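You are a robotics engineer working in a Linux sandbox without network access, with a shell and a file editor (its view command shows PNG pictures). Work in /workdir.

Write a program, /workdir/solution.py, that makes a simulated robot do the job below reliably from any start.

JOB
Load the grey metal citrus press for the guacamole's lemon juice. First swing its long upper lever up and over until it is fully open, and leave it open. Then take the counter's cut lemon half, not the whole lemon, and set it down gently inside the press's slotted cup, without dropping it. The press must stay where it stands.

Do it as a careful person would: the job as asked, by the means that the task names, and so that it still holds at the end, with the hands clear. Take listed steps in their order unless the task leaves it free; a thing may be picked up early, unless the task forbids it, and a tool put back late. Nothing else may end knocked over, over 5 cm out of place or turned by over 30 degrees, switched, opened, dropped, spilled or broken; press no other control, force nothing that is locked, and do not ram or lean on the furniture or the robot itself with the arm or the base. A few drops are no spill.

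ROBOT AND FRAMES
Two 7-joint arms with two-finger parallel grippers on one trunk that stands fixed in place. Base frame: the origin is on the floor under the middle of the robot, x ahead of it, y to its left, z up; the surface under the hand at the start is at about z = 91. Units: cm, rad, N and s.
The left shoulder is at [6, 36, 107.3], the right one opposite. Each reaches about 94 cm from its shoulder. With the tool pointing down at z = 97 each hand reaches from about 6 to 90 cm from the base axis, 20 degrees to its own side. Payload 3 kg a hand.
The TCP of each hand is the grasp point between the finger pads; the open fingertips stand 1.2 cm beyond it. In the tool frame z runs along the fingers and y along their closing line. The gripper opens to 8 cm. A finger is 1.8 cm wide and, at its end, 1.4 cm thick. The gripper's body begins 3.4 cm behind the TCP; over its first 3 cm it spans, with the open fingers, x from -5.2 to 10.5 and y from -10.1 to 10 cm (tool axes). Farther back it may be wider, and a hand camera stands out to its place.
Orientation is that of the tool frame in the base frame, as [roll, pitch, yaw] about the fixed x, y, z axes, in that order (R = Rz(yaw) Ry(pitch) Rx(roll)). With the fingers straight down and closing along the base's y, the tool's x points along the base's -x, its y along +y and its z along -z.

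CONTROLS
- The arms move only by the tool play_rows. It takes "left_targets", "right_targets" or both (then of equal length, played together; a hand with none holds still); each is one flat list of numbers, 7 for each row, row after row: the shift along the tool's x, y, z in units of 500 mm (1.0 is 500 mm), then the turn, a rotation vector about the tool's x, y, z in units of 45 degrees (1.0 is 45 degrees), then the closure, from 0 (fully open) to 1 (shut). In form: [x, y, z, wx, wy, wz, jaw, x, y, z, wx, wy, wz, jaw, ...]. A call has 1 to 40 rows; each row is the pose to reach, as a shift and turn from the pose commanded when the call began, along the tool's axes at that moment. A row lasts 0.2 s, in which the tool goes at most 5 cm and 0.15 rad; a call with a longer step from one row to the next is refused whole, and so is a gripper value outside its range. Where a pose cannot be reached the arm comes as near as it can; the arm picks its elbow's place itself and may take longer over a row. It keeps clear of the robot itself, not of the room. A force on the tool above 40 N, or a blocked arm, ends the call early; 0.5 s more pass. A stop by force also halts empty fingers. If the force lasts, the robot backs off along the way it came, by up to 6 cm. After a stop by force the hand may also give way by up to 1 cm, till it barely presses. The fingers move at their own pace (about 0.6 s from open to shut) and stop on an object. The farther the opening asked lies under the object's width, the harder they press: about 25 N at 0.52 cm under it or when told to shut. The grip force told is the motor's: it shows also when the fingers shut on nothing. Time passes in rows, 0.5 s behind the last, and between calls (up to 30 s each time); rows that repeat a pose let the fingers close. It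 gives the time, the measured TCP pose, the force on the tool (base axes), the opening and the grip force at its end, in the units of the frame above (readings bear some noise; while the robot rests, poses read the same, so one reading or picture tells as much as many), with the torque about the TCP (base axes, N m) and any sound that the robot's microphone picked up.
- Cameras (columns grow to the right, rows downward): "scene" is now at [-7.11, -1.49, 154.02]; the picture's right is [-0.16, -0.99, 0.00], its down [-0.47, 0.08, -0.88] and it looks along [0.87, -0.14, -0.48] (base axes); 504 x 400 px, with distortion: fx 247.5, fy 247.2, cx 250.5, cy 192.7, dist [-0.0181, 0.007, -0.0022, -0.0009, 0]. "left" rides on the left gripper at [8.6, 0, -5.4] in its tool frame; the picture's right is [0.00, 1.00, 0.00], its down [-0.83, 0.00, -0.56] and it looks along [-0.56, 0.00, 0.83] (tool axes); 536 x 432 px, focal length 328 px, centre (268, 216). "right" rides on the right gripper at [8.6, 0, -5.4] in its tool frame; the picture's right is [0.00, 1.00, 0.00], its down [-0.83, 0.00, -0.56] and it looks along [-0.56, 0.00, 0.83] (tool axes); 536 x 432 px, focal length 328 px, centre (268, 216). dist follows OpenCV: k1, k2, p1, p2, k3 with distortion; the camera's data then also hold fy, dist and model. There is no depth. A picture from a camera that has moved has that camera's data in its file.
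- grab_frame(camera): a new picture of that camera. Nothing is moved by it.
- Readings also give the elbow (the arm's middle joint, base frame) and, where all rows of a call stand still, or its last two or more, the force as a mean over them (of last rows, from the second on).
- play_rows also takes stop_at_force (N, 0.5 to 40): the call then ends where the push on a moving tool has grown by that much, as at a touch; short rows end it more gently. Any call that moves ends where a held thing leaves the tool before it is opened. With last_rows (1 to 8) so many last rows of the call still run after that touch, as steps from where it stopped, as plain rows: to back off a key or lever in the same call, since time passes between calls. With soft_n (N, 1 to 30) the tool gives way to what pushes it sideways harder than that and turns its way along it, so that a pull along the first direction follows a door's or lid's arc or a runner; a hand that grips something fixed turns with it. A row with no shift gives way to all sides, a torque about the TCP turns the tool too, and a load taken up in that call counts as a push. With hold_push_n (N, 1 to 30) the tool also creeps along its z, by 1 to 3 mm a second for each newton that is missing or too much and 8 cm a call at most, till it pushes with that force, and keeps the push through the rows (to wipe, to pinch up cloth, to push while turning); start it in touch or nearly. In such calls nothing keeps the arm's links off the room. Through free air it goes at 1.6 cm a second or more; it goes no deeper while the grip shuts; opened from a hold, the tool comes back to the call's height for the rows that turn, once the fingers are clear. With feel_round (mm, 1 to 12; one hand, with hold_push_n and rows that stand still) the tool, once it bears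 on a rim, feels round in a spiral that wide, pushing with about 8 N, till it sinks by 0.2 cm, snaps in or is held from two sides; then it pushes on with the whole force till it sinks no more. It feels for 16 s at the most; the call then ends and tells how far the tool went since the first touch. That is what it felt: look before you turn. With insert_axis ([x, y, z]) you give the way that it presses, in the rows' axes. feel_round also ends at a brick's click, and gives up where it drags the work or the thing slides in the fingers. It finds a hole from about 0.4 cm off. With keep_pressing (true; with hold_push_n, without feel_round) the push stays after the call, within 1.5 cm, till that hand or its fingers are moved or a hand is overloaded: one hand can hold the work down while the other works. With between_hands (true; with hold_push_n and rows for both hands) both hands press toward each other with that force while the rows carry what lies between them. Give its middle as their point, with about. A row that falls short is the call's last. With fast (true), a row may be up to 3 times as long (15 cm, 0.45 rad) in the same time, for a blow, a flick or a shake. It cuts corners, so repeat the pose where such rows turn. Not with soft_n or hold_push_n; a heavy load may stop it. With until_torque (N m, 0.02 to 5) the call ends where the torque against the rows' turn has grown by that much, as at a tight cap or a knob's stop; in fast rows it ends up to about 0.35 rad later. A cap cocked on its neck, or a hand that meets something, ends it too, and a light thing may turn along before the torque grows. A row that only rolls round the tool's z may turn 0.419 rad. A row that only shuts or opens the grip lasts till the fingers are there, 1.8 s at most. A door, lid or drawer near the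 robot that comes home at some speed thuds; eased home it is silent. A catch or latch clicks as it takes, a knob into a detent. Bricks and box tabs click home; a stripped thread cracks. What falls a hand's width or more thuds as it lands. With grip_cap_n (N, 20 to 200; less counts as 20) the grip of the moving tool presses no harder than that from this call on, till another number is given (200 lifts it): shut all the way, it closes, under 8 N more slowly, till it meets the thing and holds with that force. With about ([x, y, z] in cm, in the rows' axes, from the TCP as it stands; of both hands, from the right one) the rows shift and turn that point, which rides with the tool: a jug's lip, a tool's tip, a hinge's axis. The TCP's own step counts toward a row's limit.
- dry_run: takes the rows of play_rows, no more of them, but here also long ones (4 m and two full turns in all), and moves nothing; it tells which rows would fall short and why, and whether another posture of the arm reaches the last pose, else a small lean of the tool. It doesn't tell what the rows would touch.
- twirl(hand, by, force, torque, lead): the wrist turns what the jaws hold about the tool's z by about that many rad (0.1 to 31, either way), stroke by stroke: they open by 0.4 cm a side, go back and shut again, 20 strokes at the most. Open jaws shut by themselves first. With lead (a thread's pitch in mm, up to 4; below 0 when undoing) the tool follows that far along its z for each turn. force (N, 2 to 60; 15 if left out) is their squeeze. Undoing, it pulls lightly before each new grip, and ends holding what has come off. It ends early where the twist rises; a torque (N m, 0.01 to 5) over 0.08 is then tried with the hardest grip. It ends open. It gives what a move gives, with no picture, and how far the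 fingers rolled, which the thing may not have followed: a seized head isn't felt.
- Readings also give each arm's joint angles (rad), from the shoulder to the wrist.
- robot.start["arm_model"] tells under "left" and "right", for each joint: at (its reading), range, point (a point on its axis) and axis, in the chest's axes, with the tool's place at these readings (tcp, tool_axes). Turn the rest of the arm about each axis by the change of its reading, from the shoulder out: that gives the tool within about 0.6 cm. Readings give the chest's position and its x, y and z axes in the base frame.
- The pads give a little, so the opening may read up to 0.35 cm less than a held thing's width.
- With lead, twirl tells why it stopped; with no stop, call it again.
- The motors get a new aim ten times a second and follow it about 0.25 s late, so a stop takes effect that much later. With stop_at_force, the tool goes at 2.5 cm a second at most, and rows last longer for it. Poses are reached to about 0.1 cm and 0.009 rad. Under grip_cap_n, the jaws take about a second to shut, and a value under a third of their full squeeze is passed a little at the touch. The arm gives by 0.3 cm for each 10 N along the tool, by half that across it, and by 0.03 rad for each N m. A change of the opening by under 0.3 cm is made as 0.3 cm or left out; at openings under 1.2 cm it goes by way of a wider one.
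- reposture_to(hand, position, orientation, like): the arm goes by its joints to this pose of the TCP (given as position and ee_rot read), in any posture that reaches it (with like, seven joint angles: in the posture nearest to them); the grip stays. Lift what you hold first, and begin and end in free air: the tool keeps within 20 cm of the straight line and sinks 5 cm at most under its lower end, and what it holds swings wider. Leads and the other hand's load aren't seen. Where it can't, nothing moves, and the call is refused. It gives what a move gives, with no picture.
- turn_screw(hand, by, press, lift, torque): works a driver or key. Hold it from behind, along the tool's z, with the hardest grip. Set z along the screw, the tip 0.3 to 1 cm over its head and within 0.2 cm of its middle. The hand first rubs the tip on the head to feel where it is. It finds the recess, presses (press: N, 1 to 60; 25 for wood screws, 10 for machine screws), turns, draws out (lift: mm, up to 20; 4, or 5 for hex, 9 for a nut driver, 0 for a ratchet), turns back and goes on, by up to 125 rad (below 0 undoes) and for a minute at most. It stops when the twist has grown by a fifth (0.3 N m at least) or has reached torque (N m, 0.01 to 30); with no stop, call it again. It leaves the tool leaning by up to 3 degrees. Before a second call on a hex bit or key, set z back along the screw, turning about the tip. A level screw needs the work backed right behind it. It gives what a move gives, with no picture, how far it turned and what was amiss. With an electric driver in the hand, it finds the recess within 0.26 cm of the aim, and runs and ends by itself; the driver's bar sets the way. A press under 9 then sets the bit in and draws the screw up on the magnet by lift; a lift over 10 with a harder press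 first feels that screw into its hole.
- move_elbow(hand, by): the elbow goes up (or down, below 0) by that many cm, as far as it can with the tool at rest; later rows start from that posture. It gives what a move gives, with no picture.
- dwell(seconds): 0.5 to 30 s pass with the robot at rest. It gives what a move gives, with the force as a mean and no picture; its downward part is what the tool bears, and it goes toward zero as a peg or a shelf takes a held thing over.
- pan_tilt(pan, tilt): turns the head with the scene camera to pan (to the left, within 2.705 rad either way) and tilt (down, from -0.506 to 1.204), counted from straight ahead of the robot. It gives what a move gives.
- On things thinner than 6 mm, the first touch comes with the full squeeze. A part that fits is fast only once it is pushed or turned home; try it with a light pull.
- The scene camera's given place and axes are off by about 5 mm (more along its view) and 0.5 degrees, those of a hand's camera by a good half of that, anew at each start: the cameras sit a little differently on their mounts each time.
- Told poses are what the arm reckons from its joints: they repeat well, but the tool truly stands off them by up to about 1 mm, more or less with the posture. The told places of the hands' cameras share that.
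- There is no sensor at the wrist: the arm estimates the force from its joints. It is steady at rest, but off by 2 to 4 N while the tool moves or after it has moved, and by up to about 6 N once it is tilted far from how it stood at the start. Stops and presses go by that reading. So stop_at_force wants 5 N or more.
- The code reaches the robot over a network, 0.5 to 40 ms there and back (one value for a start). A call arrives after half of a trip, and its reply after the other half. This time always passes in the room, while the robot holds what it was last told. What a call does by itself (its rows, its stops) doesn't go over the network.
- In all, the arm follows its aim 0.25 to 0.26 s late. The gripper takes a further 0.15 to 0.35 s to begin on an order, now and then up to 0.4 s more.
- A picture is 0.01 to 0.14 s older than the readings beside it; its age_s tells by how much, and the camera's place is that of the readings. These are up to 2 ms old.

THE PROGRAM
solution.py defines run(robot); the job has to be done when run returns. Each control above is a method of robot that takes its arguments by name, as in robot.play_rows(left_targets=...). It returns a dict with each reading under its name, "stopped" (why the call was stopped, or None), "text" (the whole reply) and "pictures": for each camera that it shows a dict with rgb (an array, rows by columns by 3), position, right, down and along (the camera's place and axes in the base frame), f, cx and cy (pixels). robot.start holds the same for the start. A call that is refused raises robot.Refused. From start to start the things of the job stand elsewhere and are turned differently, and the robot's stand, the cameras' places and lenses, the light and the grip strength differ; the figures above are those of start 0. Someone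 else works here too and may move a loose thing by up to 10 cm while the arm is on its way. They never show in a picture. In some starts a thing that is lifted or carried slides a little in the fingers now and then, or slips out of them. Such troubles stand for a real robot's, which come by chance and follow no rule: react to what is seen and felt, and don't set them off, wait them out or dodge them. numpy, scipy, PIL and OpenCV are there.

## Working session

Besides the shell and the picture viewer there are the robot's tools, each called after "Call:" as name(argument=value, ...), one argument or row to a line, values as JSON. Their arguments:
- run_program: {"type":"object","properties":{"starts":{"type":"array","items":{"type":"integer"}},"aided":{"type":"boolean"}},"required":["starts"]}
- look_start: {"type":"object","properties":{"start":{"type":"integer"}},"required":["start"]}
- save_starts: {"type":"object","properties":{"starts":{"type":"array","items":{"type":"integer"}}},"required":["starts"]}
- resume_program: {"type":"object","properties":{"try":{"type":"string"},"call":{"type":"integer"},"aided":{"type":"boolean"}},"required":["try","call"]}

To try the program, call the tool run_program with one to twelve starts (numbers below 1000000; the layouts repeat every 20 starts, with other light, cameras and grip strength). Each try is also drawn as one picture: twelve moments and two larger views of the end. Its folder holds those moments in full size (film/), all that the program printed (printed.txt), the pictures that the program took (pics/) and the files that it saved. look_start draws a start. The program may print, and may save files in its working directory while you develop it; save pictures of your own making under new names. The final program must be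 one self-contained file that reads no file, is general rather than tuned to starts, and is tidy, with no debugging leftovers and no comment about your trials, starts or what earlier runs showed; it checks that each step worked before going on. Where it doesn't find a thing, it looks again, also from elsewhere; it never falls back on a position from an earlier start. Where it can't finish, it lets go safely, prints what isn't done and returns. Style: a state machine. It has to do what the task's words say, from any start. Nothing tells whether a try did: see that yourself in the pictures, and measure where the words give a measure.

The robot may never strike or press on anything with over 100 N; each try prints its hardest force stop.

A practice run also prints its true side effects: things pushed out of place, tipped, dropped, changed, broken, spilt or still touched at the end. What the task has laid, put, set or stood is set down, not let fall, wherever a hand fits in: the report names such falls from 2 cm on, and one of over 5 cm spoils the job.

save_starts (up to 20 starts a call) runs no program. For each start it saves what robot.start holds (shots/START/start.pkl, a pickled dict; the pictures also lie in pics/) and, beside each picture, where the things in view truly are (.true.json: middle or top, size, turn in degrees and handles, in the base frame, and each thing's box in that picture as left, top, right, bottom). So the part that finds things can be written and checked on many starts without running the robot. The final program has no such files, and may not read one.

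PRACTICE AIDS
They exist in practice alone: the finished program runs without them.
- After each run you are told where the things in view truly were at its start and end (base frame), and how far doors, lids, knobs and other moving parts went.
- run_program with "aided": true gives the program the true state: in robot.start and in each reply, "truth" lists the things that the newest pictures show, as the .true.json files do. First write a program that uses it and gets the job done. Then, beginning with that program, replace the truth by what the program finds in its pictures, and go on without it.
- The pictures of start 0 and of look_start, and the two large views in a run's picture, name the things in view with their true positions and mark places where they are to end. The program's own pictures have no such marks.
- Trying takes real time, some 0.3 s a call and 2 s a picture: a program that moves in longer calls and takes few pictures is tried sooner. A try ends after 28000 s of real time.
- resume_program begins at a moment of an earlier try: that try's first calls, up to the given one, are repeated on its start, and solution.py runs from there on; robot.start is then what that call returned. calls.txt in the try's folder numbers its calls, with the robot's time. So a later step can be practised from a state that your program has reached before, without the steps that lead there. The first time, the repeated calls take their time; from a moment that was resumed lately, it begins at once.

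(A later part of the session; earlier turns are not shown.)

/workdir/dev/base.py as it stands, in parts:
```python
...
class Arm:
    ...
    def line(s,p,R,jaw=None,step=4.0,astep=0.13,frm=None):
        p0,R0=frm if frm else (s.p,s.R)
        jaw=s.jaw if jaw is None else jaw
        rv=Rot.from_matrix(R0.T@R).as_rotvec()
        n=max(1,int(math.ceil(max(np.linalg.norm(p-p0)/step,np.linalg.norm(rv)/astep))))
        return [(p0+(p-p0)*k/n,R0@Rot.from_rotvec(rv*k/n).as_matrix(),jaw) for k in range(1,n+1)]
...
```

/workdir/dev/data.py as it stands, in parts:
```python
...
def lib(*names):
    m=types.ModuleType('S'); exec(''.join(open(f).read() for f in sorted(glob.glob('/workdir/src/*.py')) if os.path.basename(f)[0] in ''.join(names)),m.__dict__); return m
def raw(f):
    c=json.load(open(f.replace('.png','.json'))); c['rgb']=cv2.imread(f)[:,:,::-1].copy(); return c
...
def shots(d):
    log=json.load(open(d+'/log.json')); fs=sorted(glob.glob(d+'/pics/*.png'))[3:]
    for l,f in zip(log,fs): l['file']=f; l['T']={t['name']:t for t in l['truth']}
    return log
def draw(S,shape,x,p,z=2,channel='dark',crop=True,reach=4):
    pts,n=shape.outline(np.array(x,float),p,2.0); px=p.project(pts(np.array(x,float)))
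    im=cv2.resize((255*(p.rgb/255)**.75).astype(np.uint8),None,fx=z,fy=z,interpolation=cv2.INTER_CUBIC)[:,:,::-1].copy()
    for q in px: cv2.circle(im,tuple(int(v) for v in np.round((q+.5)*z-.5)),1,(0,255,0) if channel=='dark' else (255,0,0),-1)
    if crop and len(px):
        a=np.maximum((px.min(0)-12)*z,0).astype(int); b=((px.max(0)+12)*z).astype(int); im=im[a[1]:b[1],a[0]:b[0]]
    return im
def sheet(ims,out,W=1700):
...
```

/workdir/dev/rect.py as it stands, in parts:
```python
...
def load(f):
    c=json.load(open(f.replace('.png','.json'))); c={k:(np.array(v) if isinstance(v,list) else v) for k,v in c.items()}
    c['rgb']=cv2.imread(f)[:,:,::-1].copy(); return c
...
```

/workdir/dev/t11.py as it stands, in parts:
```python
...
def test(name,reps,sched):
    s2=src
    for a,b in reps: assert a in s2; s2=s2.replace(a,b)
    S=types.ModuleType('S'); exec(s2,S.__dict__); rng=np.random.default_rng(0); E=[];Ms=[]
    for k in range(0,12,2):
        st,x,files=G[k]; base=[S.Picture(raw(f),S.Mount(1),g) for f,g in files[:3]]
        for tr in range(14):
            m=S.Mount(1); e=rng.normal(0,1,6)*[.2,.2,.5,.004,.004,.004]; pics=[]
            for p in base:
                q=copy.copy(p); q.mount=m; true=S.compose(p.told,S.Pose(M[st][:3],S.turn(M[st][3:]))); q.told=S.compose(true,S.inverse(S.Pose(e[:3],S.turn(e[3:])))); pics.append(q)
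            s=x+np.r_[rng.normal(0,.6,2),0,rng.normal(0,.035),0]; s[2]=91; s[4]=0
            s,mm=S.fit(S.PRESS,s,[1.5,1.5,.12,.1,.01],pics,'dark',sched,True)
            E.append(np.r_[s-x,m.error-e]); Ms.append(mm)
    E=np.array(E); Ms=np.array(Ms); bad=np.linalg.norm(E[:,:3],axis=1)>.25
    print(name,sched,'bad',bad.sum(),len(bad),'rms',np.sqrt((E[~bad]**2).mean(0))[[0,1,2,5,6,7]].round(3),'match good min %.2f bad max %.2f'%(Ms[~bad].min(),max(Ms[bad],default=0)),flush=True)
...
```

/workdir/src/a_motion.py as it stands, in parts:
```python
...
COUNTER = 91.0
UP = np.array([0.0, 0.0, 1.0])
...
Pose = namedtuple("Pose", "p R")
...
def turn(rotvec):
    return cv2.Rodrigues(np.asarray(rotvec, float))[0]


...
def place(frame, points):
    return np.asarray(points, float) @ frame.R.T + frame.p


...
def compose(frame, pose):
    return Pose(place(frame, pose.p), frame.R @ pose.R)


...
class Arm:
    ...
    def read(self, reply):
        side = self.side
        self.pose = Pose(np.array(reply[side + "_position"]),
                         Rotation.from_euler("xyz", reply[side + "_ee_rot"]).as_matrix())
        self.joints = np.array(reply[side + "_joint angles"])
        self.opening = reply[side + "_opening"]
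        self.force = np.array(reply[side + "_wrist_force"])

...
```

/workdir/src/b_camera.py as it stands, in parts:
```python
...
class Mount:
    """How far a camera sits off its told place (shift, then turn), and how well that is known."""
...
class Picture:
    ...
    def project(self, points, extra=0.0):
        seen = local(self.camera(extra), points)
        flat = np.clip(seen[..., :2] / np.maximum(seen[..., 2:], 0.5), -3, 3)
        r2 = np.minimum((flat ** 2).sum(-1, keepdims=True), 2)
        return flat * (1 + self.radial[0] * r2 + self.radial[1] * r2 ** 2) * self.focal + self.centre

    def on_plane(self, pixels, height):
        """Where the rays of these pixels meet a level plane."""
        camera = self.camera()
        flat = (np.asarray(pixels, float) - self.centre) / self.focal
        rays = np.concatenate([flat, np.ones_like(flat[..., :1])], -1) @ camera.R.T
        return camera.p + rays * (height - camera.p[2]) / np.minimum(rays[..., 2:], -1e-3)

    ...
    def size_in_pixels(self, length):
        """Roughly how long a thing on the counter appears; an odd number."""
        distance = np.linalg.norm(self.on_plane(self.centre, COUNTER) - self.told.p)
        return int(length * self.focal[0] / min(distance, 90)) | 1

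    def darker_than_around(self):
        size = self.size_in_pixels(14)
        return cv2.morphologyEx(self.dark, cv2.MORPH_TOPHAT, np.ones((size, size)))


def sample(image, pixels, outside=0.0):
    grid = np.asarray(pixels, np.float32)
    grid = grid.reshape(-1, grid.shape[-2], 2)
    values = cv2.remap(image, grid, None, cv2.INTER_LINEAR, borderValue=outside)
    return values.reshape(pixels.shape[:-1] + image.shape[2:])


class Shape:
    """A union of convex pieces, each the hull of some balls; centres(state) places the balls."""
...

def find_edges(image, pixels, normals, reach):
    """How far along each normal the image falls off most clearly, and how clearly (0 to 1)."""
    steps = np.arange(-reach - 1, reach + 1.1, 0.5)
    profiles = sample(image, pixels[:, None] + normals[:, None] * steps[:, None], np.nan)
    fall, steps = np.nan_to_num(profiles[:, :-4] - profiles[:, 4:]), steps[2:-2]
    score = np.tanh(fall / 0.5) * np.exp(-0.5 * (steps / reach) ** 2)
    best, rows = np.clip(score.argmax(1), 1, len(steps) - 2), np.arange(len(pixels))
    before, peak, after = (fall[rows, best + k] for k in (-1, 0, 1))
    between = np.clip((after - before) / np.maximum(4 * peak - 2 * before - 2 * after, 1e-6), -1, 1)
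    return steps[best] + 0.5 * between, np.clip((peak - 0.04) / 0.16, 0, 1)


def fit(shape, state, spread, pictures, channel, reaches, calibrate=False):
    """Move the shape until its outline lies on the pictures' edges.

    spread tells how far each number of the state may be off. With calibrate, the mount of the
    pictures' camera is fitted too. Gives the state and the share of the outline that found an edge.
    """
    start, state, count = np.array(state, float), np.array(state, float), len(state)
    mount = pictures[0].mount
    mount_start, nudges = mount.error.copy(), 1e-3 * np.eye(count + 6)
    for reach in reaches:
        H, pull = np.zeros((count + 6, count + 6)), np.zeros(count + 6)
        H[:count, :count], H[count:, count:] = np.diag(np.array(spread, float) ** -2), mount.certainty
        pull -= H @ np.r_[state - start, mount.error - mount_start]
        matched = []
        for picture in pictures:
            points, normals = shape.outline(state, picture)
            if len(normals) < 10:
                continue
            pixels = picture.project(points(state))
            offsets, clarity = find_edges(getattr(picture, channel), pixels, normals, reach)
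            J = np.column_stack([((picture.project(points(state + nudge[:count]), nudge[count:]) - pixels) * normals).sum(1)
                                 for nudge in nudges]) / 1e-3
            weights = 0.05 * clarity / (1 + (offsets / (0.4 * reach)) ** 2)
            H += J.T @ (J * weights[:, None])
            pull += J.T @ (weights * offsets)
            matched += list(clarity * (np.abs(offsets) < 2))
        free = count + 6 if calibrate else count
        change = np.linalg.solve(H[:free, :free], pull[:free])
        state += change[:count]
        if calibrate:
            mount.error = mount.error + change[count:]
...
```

```bash
cd /workdir && python3 - <<'E'
f='/workdir/src/b_camera.py'; s=open(f).read()
a=s.index('def find_edges'); b=s.index('def fit(')
s=s[:a]+'''def find_edges(image, pixels, normals, reach):
    """How far along each normal the image falls off, and how far to trust that (0 to 1).

    Over a wide reach the outline first moves as a whole, so that it doesn't snag on inner edges.
    """
    steps = np.arange(-reach - 2, reach + 2.1, 0.5)
    profiles = sample(image, pixels[:, None] + normals[:, None] * steps[:, None], np.nan)
    fall, steps, rows = np.nan_to_num(profiles[:, :-4] - profiles[:, 4:]), steps[2:-2], np.arange(len(pixels))
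    score, expected, width = np.tanh(fall / 0.4), np.zeros(len(pixels)), min(reach, 5)
    if reach > width:
        span = np.arange(-reach, reach + 1, 1.5)
        moves = np.array([(x, y) for x in span for y in span if math.hypot(x, y) <= reach]) @ normals.T
        support = cv2.GaussianBlur(score, (17, 1), 3)[rows, np.round((moves - steps[0]) * 2).astype(int)]
        expected = moves[support.sum(1).argmax()]
    best = np.clip((score * np.exp(-0.5 * ((steps - expected[:, None]) / width) ** 2)).argmax(1), 1, len(steps) - 2)
    before, peak, after = (fall[rows, best + k] for k in (-1, 0, 1))
    offsets = steps[best] + 0.5 * np.clip((after - before) / np.maximum(4 * peak - 2 * before - 2 * after, 1e-6), -1, 1)
    clarity = np.clip((peak - 0.04) / 0.16, 0, 1)
    return offsets, clarity / (1 + ((offsets - expected) / (0.5 * width)) ** 2), clarity


'''+s[b:]
s=s.replace("offsets, clarity = find_edges(","offsets, trust, clarity = find_edges(").replace("weights = 0.05 * clarity / (1 + (offsets / (0.4 * reach)) ** 2)","weights = 0.05 * trust")
open(f,'w').write(s)
f='/workdir/dev/t11.py'; s=open(f).read()
s=s[:s.index("A='np")]+'''A='np.tanh(fall / 0.4)'
if sys.argv[1]=='0':
    test('base',[],(30,14,8,5,4,3,3))
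    test('t.25',[(A,'np.tanh(fall / .25)')],(30,14,8,5,4,3,3))
    test('t1',[(A,'np.tanh(fall / 1)')],(30,14,8,5,4,3,3))
else:
    test('base',[],(30,14,8,8,5,5,4,3,3))
    test('off40',[('+ 12)','+ 40)')],(30,14,8,5,4,3,3))
    test('w4',[('min(reach, 5)','min(reach, 4)')],(30,14,8,8,6,4,3,3))
'''
open(f,'w').write(s)
E
cd dev; python3 t11.py 0 > /tmp/o1 & python3 /workdir/dev/t11.py 1; wait; cat /tmp/o1
```

```text
base (30, 14, 8, 8, 5, 5, 4, 3, 3) bad 3 84 rms [0.029 0.02  0.05  0.074 0.07  0.083] match good min 0.72 bad max 0.77
off40 (30, 14, 8, 5, 4, 3, 3) bad 3 84 rms [0.03  0.019 0.049 0.075 0.07  0.088] match good min 0.69 bad max 0.75
w4 (30, 14, 8, 8, 6, 4, 3, 3) bad 3 84 rms [0.03  0.021 0.049 0.075 0.072 0.1  ] match good min 0.73 bad max 0.77
base (30, 14, 8, 5, 4, 3, 3) bad 3 84 rms [0.031 0.02  0.049 0.074 0.071 0.094] match good min 0.72 bad max 0.77
t.25 (30, 14, 8, 5, 4, 3, 3) bad 4 84 rms [0.028 0.019 0.049 0.074 0.07  0.062] match good min 0.87 bad max 0.79
t1 (30, 14, 8, 5, 4, 3, 3) bad 3 84 rms [0.03  0.02  0.048 0.074 0.072 0.098] match good min 0.71 bad max 0.76
```

```bash
cd /workdir/dev && python3 - <<'E'
f='t11.py'; s=open(f).read()
s=s.replace("E.append(np.r_[s-x,m.error-e]); Ms.append(mm)","E.append(np.r_[s-x,m.error-e]); Ms.append(mm)\n            if mm<.85: print(st,e[:3].round(2),(m.error-e)[:3].round(2),(s-x)[:3].round(2),round(mm,2))")
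s=s[:s.index("A='np")]+'''test('t.3',[('np.tanh(fall / 0.4)','np.tanh(fall / .3)')],(30,14,8,5,4,3,3))
'''
open(f,'w').write(s)
E
python3 t11.py
```

```text
12 [-0.11 -0.05  0.91] [ 0.08  0.05 -0.95] [ 0.25  0.27 -0.06] 0.78
4 [ 0.18 -0.22  0.58] [-0.01  0.08 -0.95] [ 0.03  0.39 -0.03] 0.74
4 [0.21 0.15 1.  ] [ 0.06 -0.1  -0.95] [ 0.12  0.34 -0.02] 0.78
9 [-0.28  0.01  0.62] [ 0.13  0.14 -0.67] [0.11 0.07 0.04] 0.73
t.3 (30, 14, 8, 5, 4, 3, 3) bad 3 84 rms [0.031 0.021 0.05  0.075 0.071 0.096] match good min 0.73 bad max 0.78
```

```bash
cd /workdir && sed -i 's|np.tanh(fall / 0.4)|np.tanh(fall / 0.3)|' src/b_camera.py && cd dev && cat > t12.py <<'E'
from data import *
S=lib('abcd'); M,G=pickle.load(open('bundle.pkl','rb')); ims=[];ys=[]
for d in sorted(glob.glob('/workdir/runs/010_*')):
    st=d.split('start')[1]; l=shots(d)[-1]; m=S.Mount(1); m.error=M[st]; p=S.Picture(raw(l['file']),m,8); t=l['T']['lemon half']; c=np.array(t['centre'])
    X,Y=np.meshgrid(np.arange(-5,5,.04),np.arange(-5,5,.04)); P=np.dstack([c[0]+X,c[1]-Y,0*X+93.5]); y=S.sample(p.yellow,p.project(P))
    bg=np.median(y[np.hypot(X,Y)>4.2]); mk=cv2.morphologyEx((y>bg+.25).astype(np.uint8),cv2.MORPH_CLOSE,np.ones((15,15)))>0
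    q=np.c_[X[mk],-Y[mk]]; w,v=np.linalg.eigh(np.cov(q.T)); a=v[:,1]; cc=c[:2]+q.mean(0); print(st,q.mean(0).round(2),np.sqrt(w).round(2)*2,round(math.degrees(math.atan2(a[1],a[0]))),'bg',bg.round(2),'in',np.percentile(y[mk],[10,50,90]).round(2),t['top_z'])
    X,Y=np.meshgrid(np.arange(-4.5,4.5,.033),np.arange(-3.5,3.5,.033)); P=np.dstack([cc[0]+X*a[0]+Y*a[1],cc[1]+X*a[1]-Y*a[0],0*X+93.5]); px=p.project(P)
    im=S.sample(p.rgb,px).astype(np.uint8)[:,:,::-1].copy(); yy=cv2.cvtColor(np.clip((S.sample(p.yellow,px)-bg+.3)*200,0,255).astype(np.uint8),8)
    for i in(im,yy):
        for k in range(-4,5): i[::3,int((k+4.5)/.033)]=[255,0,0]
        for k in range(-3,4): i[int((k+3.5)/.033),::3]=[255,0,0]
    ims.append(np.vstack([im,yy]))
sheet(ims,'/tmp/m.png')
E
python3 t12.py
```

```text
0 [-0.26  0.11] [2.38 3.16] 77 bg 0.35 in [0.48 0.78 0.96] 93.5
12 [-0.19  0.05] [2.46 3.14] 96 bg 0.21 in [0.33 0.68 0.83] 93.5
18 [-0.25  0.15] [2.36 3.2 ] 70 bg 0.29 in [0.39 0.72 0.92] 93.5
4 [-0.34  0.03] [2.4  2.96] 59 bg 0.26 in [0.35 0.72 0.93] 93.5
7 [-0.24  0.15] [2.4  3.14] 86 bg 0.17 in [0.31 0.64 0.78] 93.5
9 [-0.19  0.12] [2.44 3.22] 96 bg 0.29 in [0.39 0.78 0.96] 93.5
```

View /tmp/m.png

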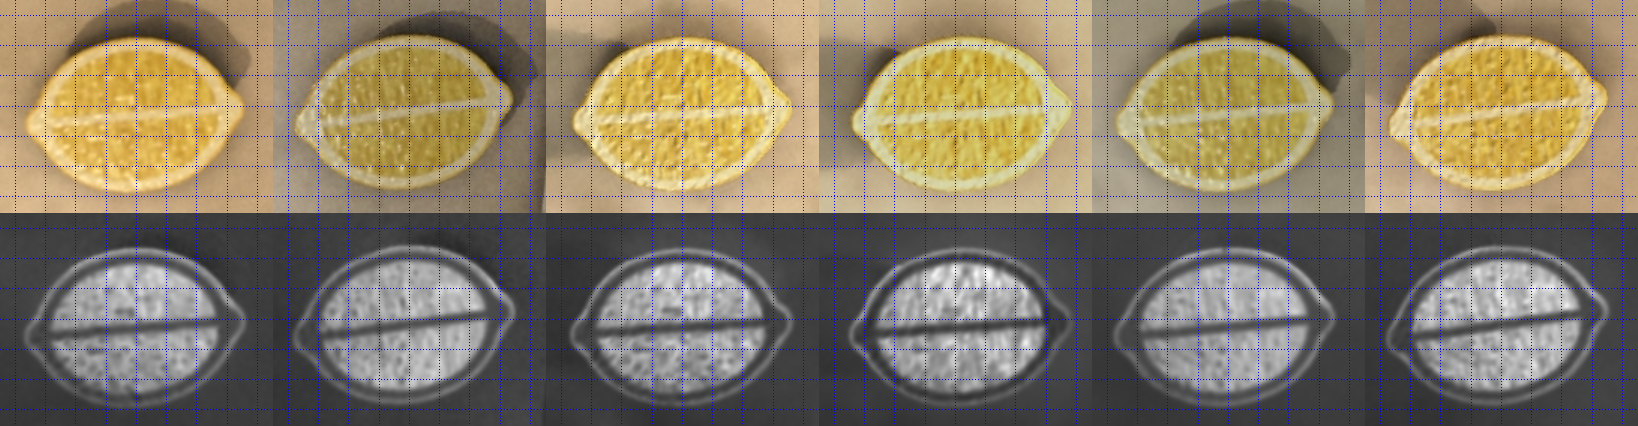

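```bash
cd /workdir && cat > src/e_lemon.py <<'E'
# ---------------------------------------------------------------- finding the lemon half

LEMON_DEPTH = 2.5
LEMON_PROFILE = [(0, 2.55), (1, 2.4), (2, 1.92), (2.9, 1.0), (3.6, 0.1)]
FLIP = np.diag([1.0, -1.0, -1.0])

# The two halves of the pulp, parted by the pale pith; and the whole outside.
PULP = [[(2.85 * math.cos(a), side * 2.12 * math.sin(a), 0) for a in np.linspace(0.07, math.pi - 0.07, 11)]
        for side in (1, -1)]
RIND = [[(end * x, r * math.cos(a), -r * math.sin(a)) for x, r in LEMON_PROFILE for end in (1, -1)
         for a in np.linspace(0, math.pi, 7)]]


def lemon_shape(pieces, guess):
    """Its state is a shift and a turn in the guess's own axes, and how much it is squeezed."""
    points = np.vstack(pieces)

    def centres(state):
        return place(compose(guess, Pose(state[:3], turn(state[3:6]))), points * [1, 1 - state[6], 1])

    return Shape(centres, np.full(len(points), 0.02), np.arange(len(points)).reshape(len(pieces), -1))


def fit_lemon(pieces, guess, spread, pictures, reaches):
    state, match = fit(lemon_shape(pieces, guess), np.zeros(7), spread, pictures, "yellow", reaches)
    return compose(guess, Pose(state[:3], turn(state[3:6]))), match


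def face_up(lemon):
    return lemon.R[2, 2] > 0


def pith_contrast(lemon, picture):
    """How much paler the cut face's middle line is than the pulp; a rind has no such line."""
    lines = [[(x, y, 0) for x in np.linspace(-1.8, 1.8, 13)] for y in (0, -0.8, 0.8)]
    pith, *pulp = np.median(sample(picture.yellow, picture.project(place(lemon, lines))), axis=1)
    return min(pulp) - pith


def yellow_mask(picture, size):
    """Pixels that are lemon yellow against surroundings of the given size in pixels."""
    stands_out = cv2.morphologyEx(picture.yellow, cv2.MORPH_TOPHAT, np.ones((size, size)))
    hue = picture.redness / np.maximum(picture.yellow, 0.1)
    return ((stands_out > 0.25) & (hue > -0.08) & (hue < 0.5)).astype(np.uint8)


def lemon_sightings(picture):
    """Yellow patches of about the right size, each taken for a half lying cut face up."""
    gap = max(3, picture.size_in_pixels(0.7))
    mask = cv2.morphologyEx(yellow_mask(picture, picture.size_in_pixels(10)) * picture.clear, cv2.MORPH_CLOSE,
                            np.ones((gap, gap)))
    found = []
    for contour in cv2.findContours(mask, cv2.RETR_EXTERNAL, cv2.CHAIN_APPROX_NONE)[0]:
        outline = picture.on_plane(contour[:, 0], COUNTER + LEMON_DEPTH)[:, :2].astype(np.float32)
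        if not 9 < cv2.contourArea(outline) < 60:
            continue
        moments = cv2.moments(cv2.convexHull(outline))
        middle = np.array([moments["m10"] / moments["m00"], moments["m01"] / moments["m00"], COUNTER + LEMON_DEPTH])
        heading = math.atan2(2 * moments["mu11"], moments["mu20"] - moments["mu02"]) / 2
        if 25 < middle[0] < 95 and abs(middle[1]) < 70 and np.linalg.norm(outline - middle[:2], axis=1).max() < 7:
            found.append(Pose(middle, turn(heading * UP)))
    return found


def fit_cut_face(guess, pictures):
    """The cut face near a guess that lies on the counter, how well it matches, and its pith contrast."""
    reach = pictures[0].size_in_pixels(1.2)
    fits = [fit_lemon(PULP, Pose(guess.p, guess.R @ turn(twist * UP)), [1, 1, 0.15, 0.03, 0.03, 0.4, 0.01],
                      pictures, (reach, reach // 2 + 1, 4, 4, 3)) for twist in (0, -0.3, 0.3)]
    lemon, match = max(fits, key=lambda result: result[1] + pith_contrast(result[0], pictures[0]))
    return lemon, match, pith_contrast(lemon, pictures[0])


# ---------------------------------------------------------------- room for the hand

def hand_points(gap):
    """Points all through the hand, in the tool frame."""
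    boxes = [((0, 0, -7), (2.1, 10.2, 3.6)), ((0, 0, -17), (3.8, 3.8, 6.5)), ((-4.1, 0, -6.2), (1.1, 1.55, 1.8)),
             ((6.5, 0, -7), (4.2, 1.2, 2.1))]
    for side in (-1, 1):
        boxes += [((0, side * (gap / 2 + 0.7), 0.35), (0.9, 0.7, 0.85)),
                  ((0, side * (gap / 2 + 1.7), -2), (1.0, 0.9, 1.4))]
    grids = [np.meshgrid(*[np.linspace(c - h, c + h, math.ceil(h / 0.9) + 1) for c, h in zip(*box)]) for box in boxes]
    return np.vstack([np.stack(grid, -1).reshape(-1, 3) for grid in grids])


def press_points(state):
    centres = PRESS.centres(state)
    return np.vstack([((centres[piece, None] + centres[piece]) / 2).reshape(-1, 3) for piece in PRESS.pieces])


def bare_surface(picture):
    """Pixels that show a plain, light surface, shadows included, and lie clear of every edge."""
    def slope(channel):
        smooth = cv2.GaussianBlur(channel, (0, 0), 1.0)
        return np.hypot(cv2.Sobel(smooth, -1, 1, 0), cv2.Sobel(smooth, -1, 0, 1)) / 8

    seen = picture.clear > 0
    busy = (slope(picture.dark) > 0.045) | (slope(picture.yellow) > 0.03) | (picture.darker_than_around() > 0.9)
    for channel in (picture.yellow, picture.redness):
        busy |= np.abs(channel - np.median(channel[seen & ~busy])) > 0.3
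    margin = max(3, picture.size_in_pixels(0.9))
    return cv2.erode((seen & ~busy).astype(np.uint8), cv2.getStructuringElement(cv2.MORPH_ELLIPSE, (margin, margin)))


E
cat > dev/t13.py <<'E'
from data import *; import time
S=lib('abcde'); M,G=pickle.load(open('bundle.pkl','rb')); ims=[]; fm=[]
for d in sorted(glob.glob('/workdir/runs/010_*')):
    st=d.split('start')[1]; m=S.Mount(1); m.error=M[st]
    for l in shots(d)[-2:]:
        p=S.Picture(raw(l['file']),m,8); c=np.array(l['T']['lemon half']['centre']); t0=time.time()
        for g in S.lemon_sightings(p):
            lem,match,pith=S.fit_cut_face(g,[p]); print(st,l['tag'],(g.p-c).round(2),(lem.p-c).round(2),round(math.degrees(math.atan2(lem.R[1,0],lem.R[0,0])),1),'%.2f %.2f %.2fs'%(match,pith,time.time()-t0))
            ims.append(draw(S,S.lemon_shape(S.PULP,lem),np.zeros(7),p,2,'y'))
        if l['tag']=='lA':
            im=p.rgb.copy(); b=S.bare_surface(p)==0; im[b]=im[b]*.5+[120,0,0]; fm.append(im.astype(np.uint8)[:,:,::-1])
sheet(fm+ims,'/tmp/m.png')
for st in range(20):
    d='/workdir/shots/%d/pics/000_'%st; out=[]
    for cam in('left','right'):
        p=S.Picture(raw(d+cam+'.png'),S.Mount(1),8); c=np.array([t for t in json.load(open(d+'scene.true.json'))['things']+json.load(open(d+'left.true.json'))['things'] if t['name']=='lemon half'][0]['centre'])
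        for g in S.lemon_sightings(p):
            lem,match,pith=S.fit_cut_face(g,[p]); e=np.linalg.norm((lem.p-c)[:2]); out.append(cam[0]+('*%.1f'%e if e<3 else str(lem.p[:2].astype(int)))+' %.2f %.2f'%(match,pith))
    print(st,' | '.join(out))
E
cd dev; python3 t13.py
```

```text
0 lA [-0.32  0.18  0.9 ] [ 0.04 -0.04  0.88] 82.0 0.82 0.27 0.03s
0 lA [ 13.53 -26.51   0.9 ] [ 14.58 -27.04   0.93] 33.0 0.56 0.01 0.07s
0 lA [ 9.41 21.05  0.9 ] [ 9.81 20.87  0.9 ] -88.5 0.07 -0.01 0.10s
0 lB [-0.15  0.04  0.9 ] [ 0.03 -0.06  0.82] 82.1 0.84 0.38 0.04s
12 lA [-0.24  0.24  0.9 ] [ 0.06 -0.07  0.88] -75.9 0.95 0.38 0.03s
12 lB [-0.01 -0.08  0.9 ] [ 0.04 -0.12  0.82] -76.3 0.95 0.44 0.04s
18 lA [-0.37  0.13  0.9 ] [-0.02 -0.01  0.88] 75.5 0.89 0.34 0.03s
18 lB [-0.13  0.06  0.9 ] [-0.   -0.02  0.84] 73.3 0.93 0.43 0.04s
4 lA [-0.4   0.04  0.9 ] [-0.03 -0.01  0.88] 63.2 0.96 0.41 0.03s
4 lB [-0.26 -0.01  0.9 ] [-0.03  0.    0.84] 63.1 0.96 0.48 0.04s
7 lA [-0.32  0.21  0.9 ] [ 0.   -0.01  0.88] -89.1 0.93 0.32 0.03s
7 lA [28.55 -0.9   0.9 ] [28.8  -0.33  0.9 ] 4.8 0.15 -0.00 0.07s
7 lB [-0.15  0.13  0.9 ] [ 0.04 -0.01  0.82] 92.6 0.93 0.41 0.05s
7 lB [ 4.09 13.53  0.9 ] [ 3.07 13.62  0.9 ] 63.9 0.04 -0.01 0.09s
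7 lB [ 8.62 11.06  0.9 ] [ 9.14 10.89  0.9 ] -100.7 0.05 -0.01 0.14s
9 lA [-0.3   0.28  0.9 ] [0.03 0.03 0.88] -75.8 0.94 0.37 0.04s
9 lA [24.23 -7.33  0.9 ] [24.2  -7.97  0.91] -17.3 0.07 0.02 0.09s
9 lA [ 30.59 -11.68   0.9 ] [ 30.7 -11.6   0.9] -48.2 0.28 -0.00 0.13s
9 lB [-0.14  0.08  0.9 ] [ 0.04 -0.02  0.84] -75.8 0.96 0.48 0.05s
0 l[91 53] 0.59 0.08 | l[ 85 -13] 0.17 -0.00 | l*0.4 0.67 0.18 | r[88  3] 0.26 0.03 | r[ 82 -25] 0.60 0.08 | r*0.5 0.99 0.48
1 l[91 53] 0.45 -0.10 | l*0.2 0.61 0.07 | r[ 81 -27] 0.60 -0.10 | r*0.4 0.95 0.45 | r[ 54 -47] 0.19 -0.06
2 l[91 53] 0.42 0.13 | l[ 86 -14] 0.03 -0.02 | r[ 94 -31] 0.35 -0.00 | r[ 81 -26] 0.55 -0.07 | r*0.1 0.95 0.37 | r[ 53 -48] 0.38 -0.02
3 l[ 93 -25] 0.34 -0.04 | l[ 82 -21] 0.77 -0.02 | l[ 71 -21] 0.48 -0.02 | l*0.1 0.97 0.31 | r[ 94 -25] 0.44 -0.00 | r[89  8] 0.23 -0.01 | r[ 81 -22] 0.63 0.10 | r*0.8 0.69 -0.48
4 l*0.2 0.93 0.28 | r[ 93 -31] 0.32 -0.00 | r*1.1 0.95 0.38
5 l[90 47] 0.57 0.14 | l*0.7 0.86 0.39 | r[ 94 -35] 0.48 -0.00 | r[88 -2] 0.19 0.00 | r[ 81 -32] 0.53 0.01 | r*0.4 0.94 0.41 | r[ 53 -52] 0.30 -0.33
6 l[90 53] 0.57 -0.04 | l[ 85 -13] 0.09 -0.01 | l[ 81 -24] 0.35 0.02 | l[ 72 -23] 0.54 0.01 | l*0.8 0.78 0.22 | r[ 53 -46] 0.33 -0.28 | r*0.2 0.94 0.39
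7 l[91 -5] 0.19 -0.05 | l[90 53] 0.65 0.01 | l[ 86 -13] 0.04 -0.02 | l*0.2 0.75 0.22 | r[ 94 -31] 0.44 -0.00 | r[88  3] 0.25 -0.01 | r[ 81 -27] 0.59 -0.05 | r[ 70 -32] 0.47 -0.12 | r*0.2 0.94 0.38 | r[ 54 -47] 0.34 -0.38
8 l[91 58] 0.55 0.11 | l[ 80 -17] 0.38 0.09 | l[ 72 -17] 0.78 -0.02 | l*0.1 0.97 0.36 | r[ 94 -25] 0.29 -0.00 | r[ 81 -22] 0.60 0.02 | r*0.4 0.97 0.36
9 l[90 48] 0.59 0.00 | l[ 73 -29] 0.52 0.03 | l*0.3 0.81 0.22 | r[ 93 -35] 0.42 -0.00 | r[ 86 -34] 0.33 -0.00 | r[ 80 -31] 0.51 -0.05 | r*0.3 0.96 0.43 | r[ 53 -50] 0.31 -0.28
10 l[91 54] 0.60 0.01 | l[ 85 -12] 0.16 -0.01 | l*0.8 0.55 -0.03 | r[ 94 -30] 0.34 -0.00 | r[ 81 -24] 0.50 -0.16 | r*0.0 0.92 0.40
11 l[90 48] 0.57 -0.18 | r[ 81 -31] 0.53 0.08 | r[ 70 -37] 0.53 -0.07 | r*0.4 0.98 0.43
12 l*0.7 0.91 0.27 | r[92  4] 0.12 -0.00 | r[ 82 -27] 0.53 -0.05 | r*0.4 0.75 0.19 | r[ 54 -46] 0.36 -0.37
13 l[91 51] 0.70 -0.13 | l[ 81 -23] 0.53 -0.01 | r[ 80 -27] 0.52 0.06 | r*0.9 0.94 0.40 | r[ 53 -46] 0.25 -0.34
14 l[91 53] 0.46 0.07 | l[ 84 -23] 0.25 -0.08 | l*0.3 0.81 0.26 | r[ 94 -30] 0.44 -0.01 | r[ 81 -26] 0.60 -0.04 | r*0.4 0.99 0.44 | r[ 53 -46] 0.39 -0.29
15 l[90 53] 0.87 -0.14 | r[ 94 -29] 0.44 -0.00 | r[ 80 -26] 0.57 -0.05 | r*0.4 0.95 0.24 | r[ 54 -46] 0.26 -0.28
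16 l[91 53] 0.52 0.09 | l[ 83 -23] 0.25 -0.02 | l*0.5 0.83 0.26 | r[ 93 -30] 0.38 -0.01 | r[ 81 -25] 0.56 -0.02 | r[ 76 -27] 0.56 0.09 | r*0.2 0.98 0.41 | r[ 53 -47] 0.35 -0.17
17 l[ 94 -36] 0.33 -0.03 | l[ 75 -30] 0.41 0.00 | l*0.1 0.58 0.05 | r[ 81 -32] 0.68 -0.04 | r[ 76 -33] 0.49 0.02 | r*0.3 0.98 0.40 | r[ 53 -51] 0.37 -0.28
18 l[ 94 -27] 0.39 -0.01 | l[91 52] 0.76 -0.02 | l[ 84 -23] 0.27 -0.08 | l*0.1 0.90 0.25 | r[ 81 -25] 0.65 0.28 | r*0.1 0.98 0.49
19 l[ 93 -25] 0.26 -0.06 | l[90 57] 0.50 0.08 | l[85 -8] 0.14 -0.00 | r[ 94 -25] 0.33 -0.00 | r*0.2 0.99 0.40
```

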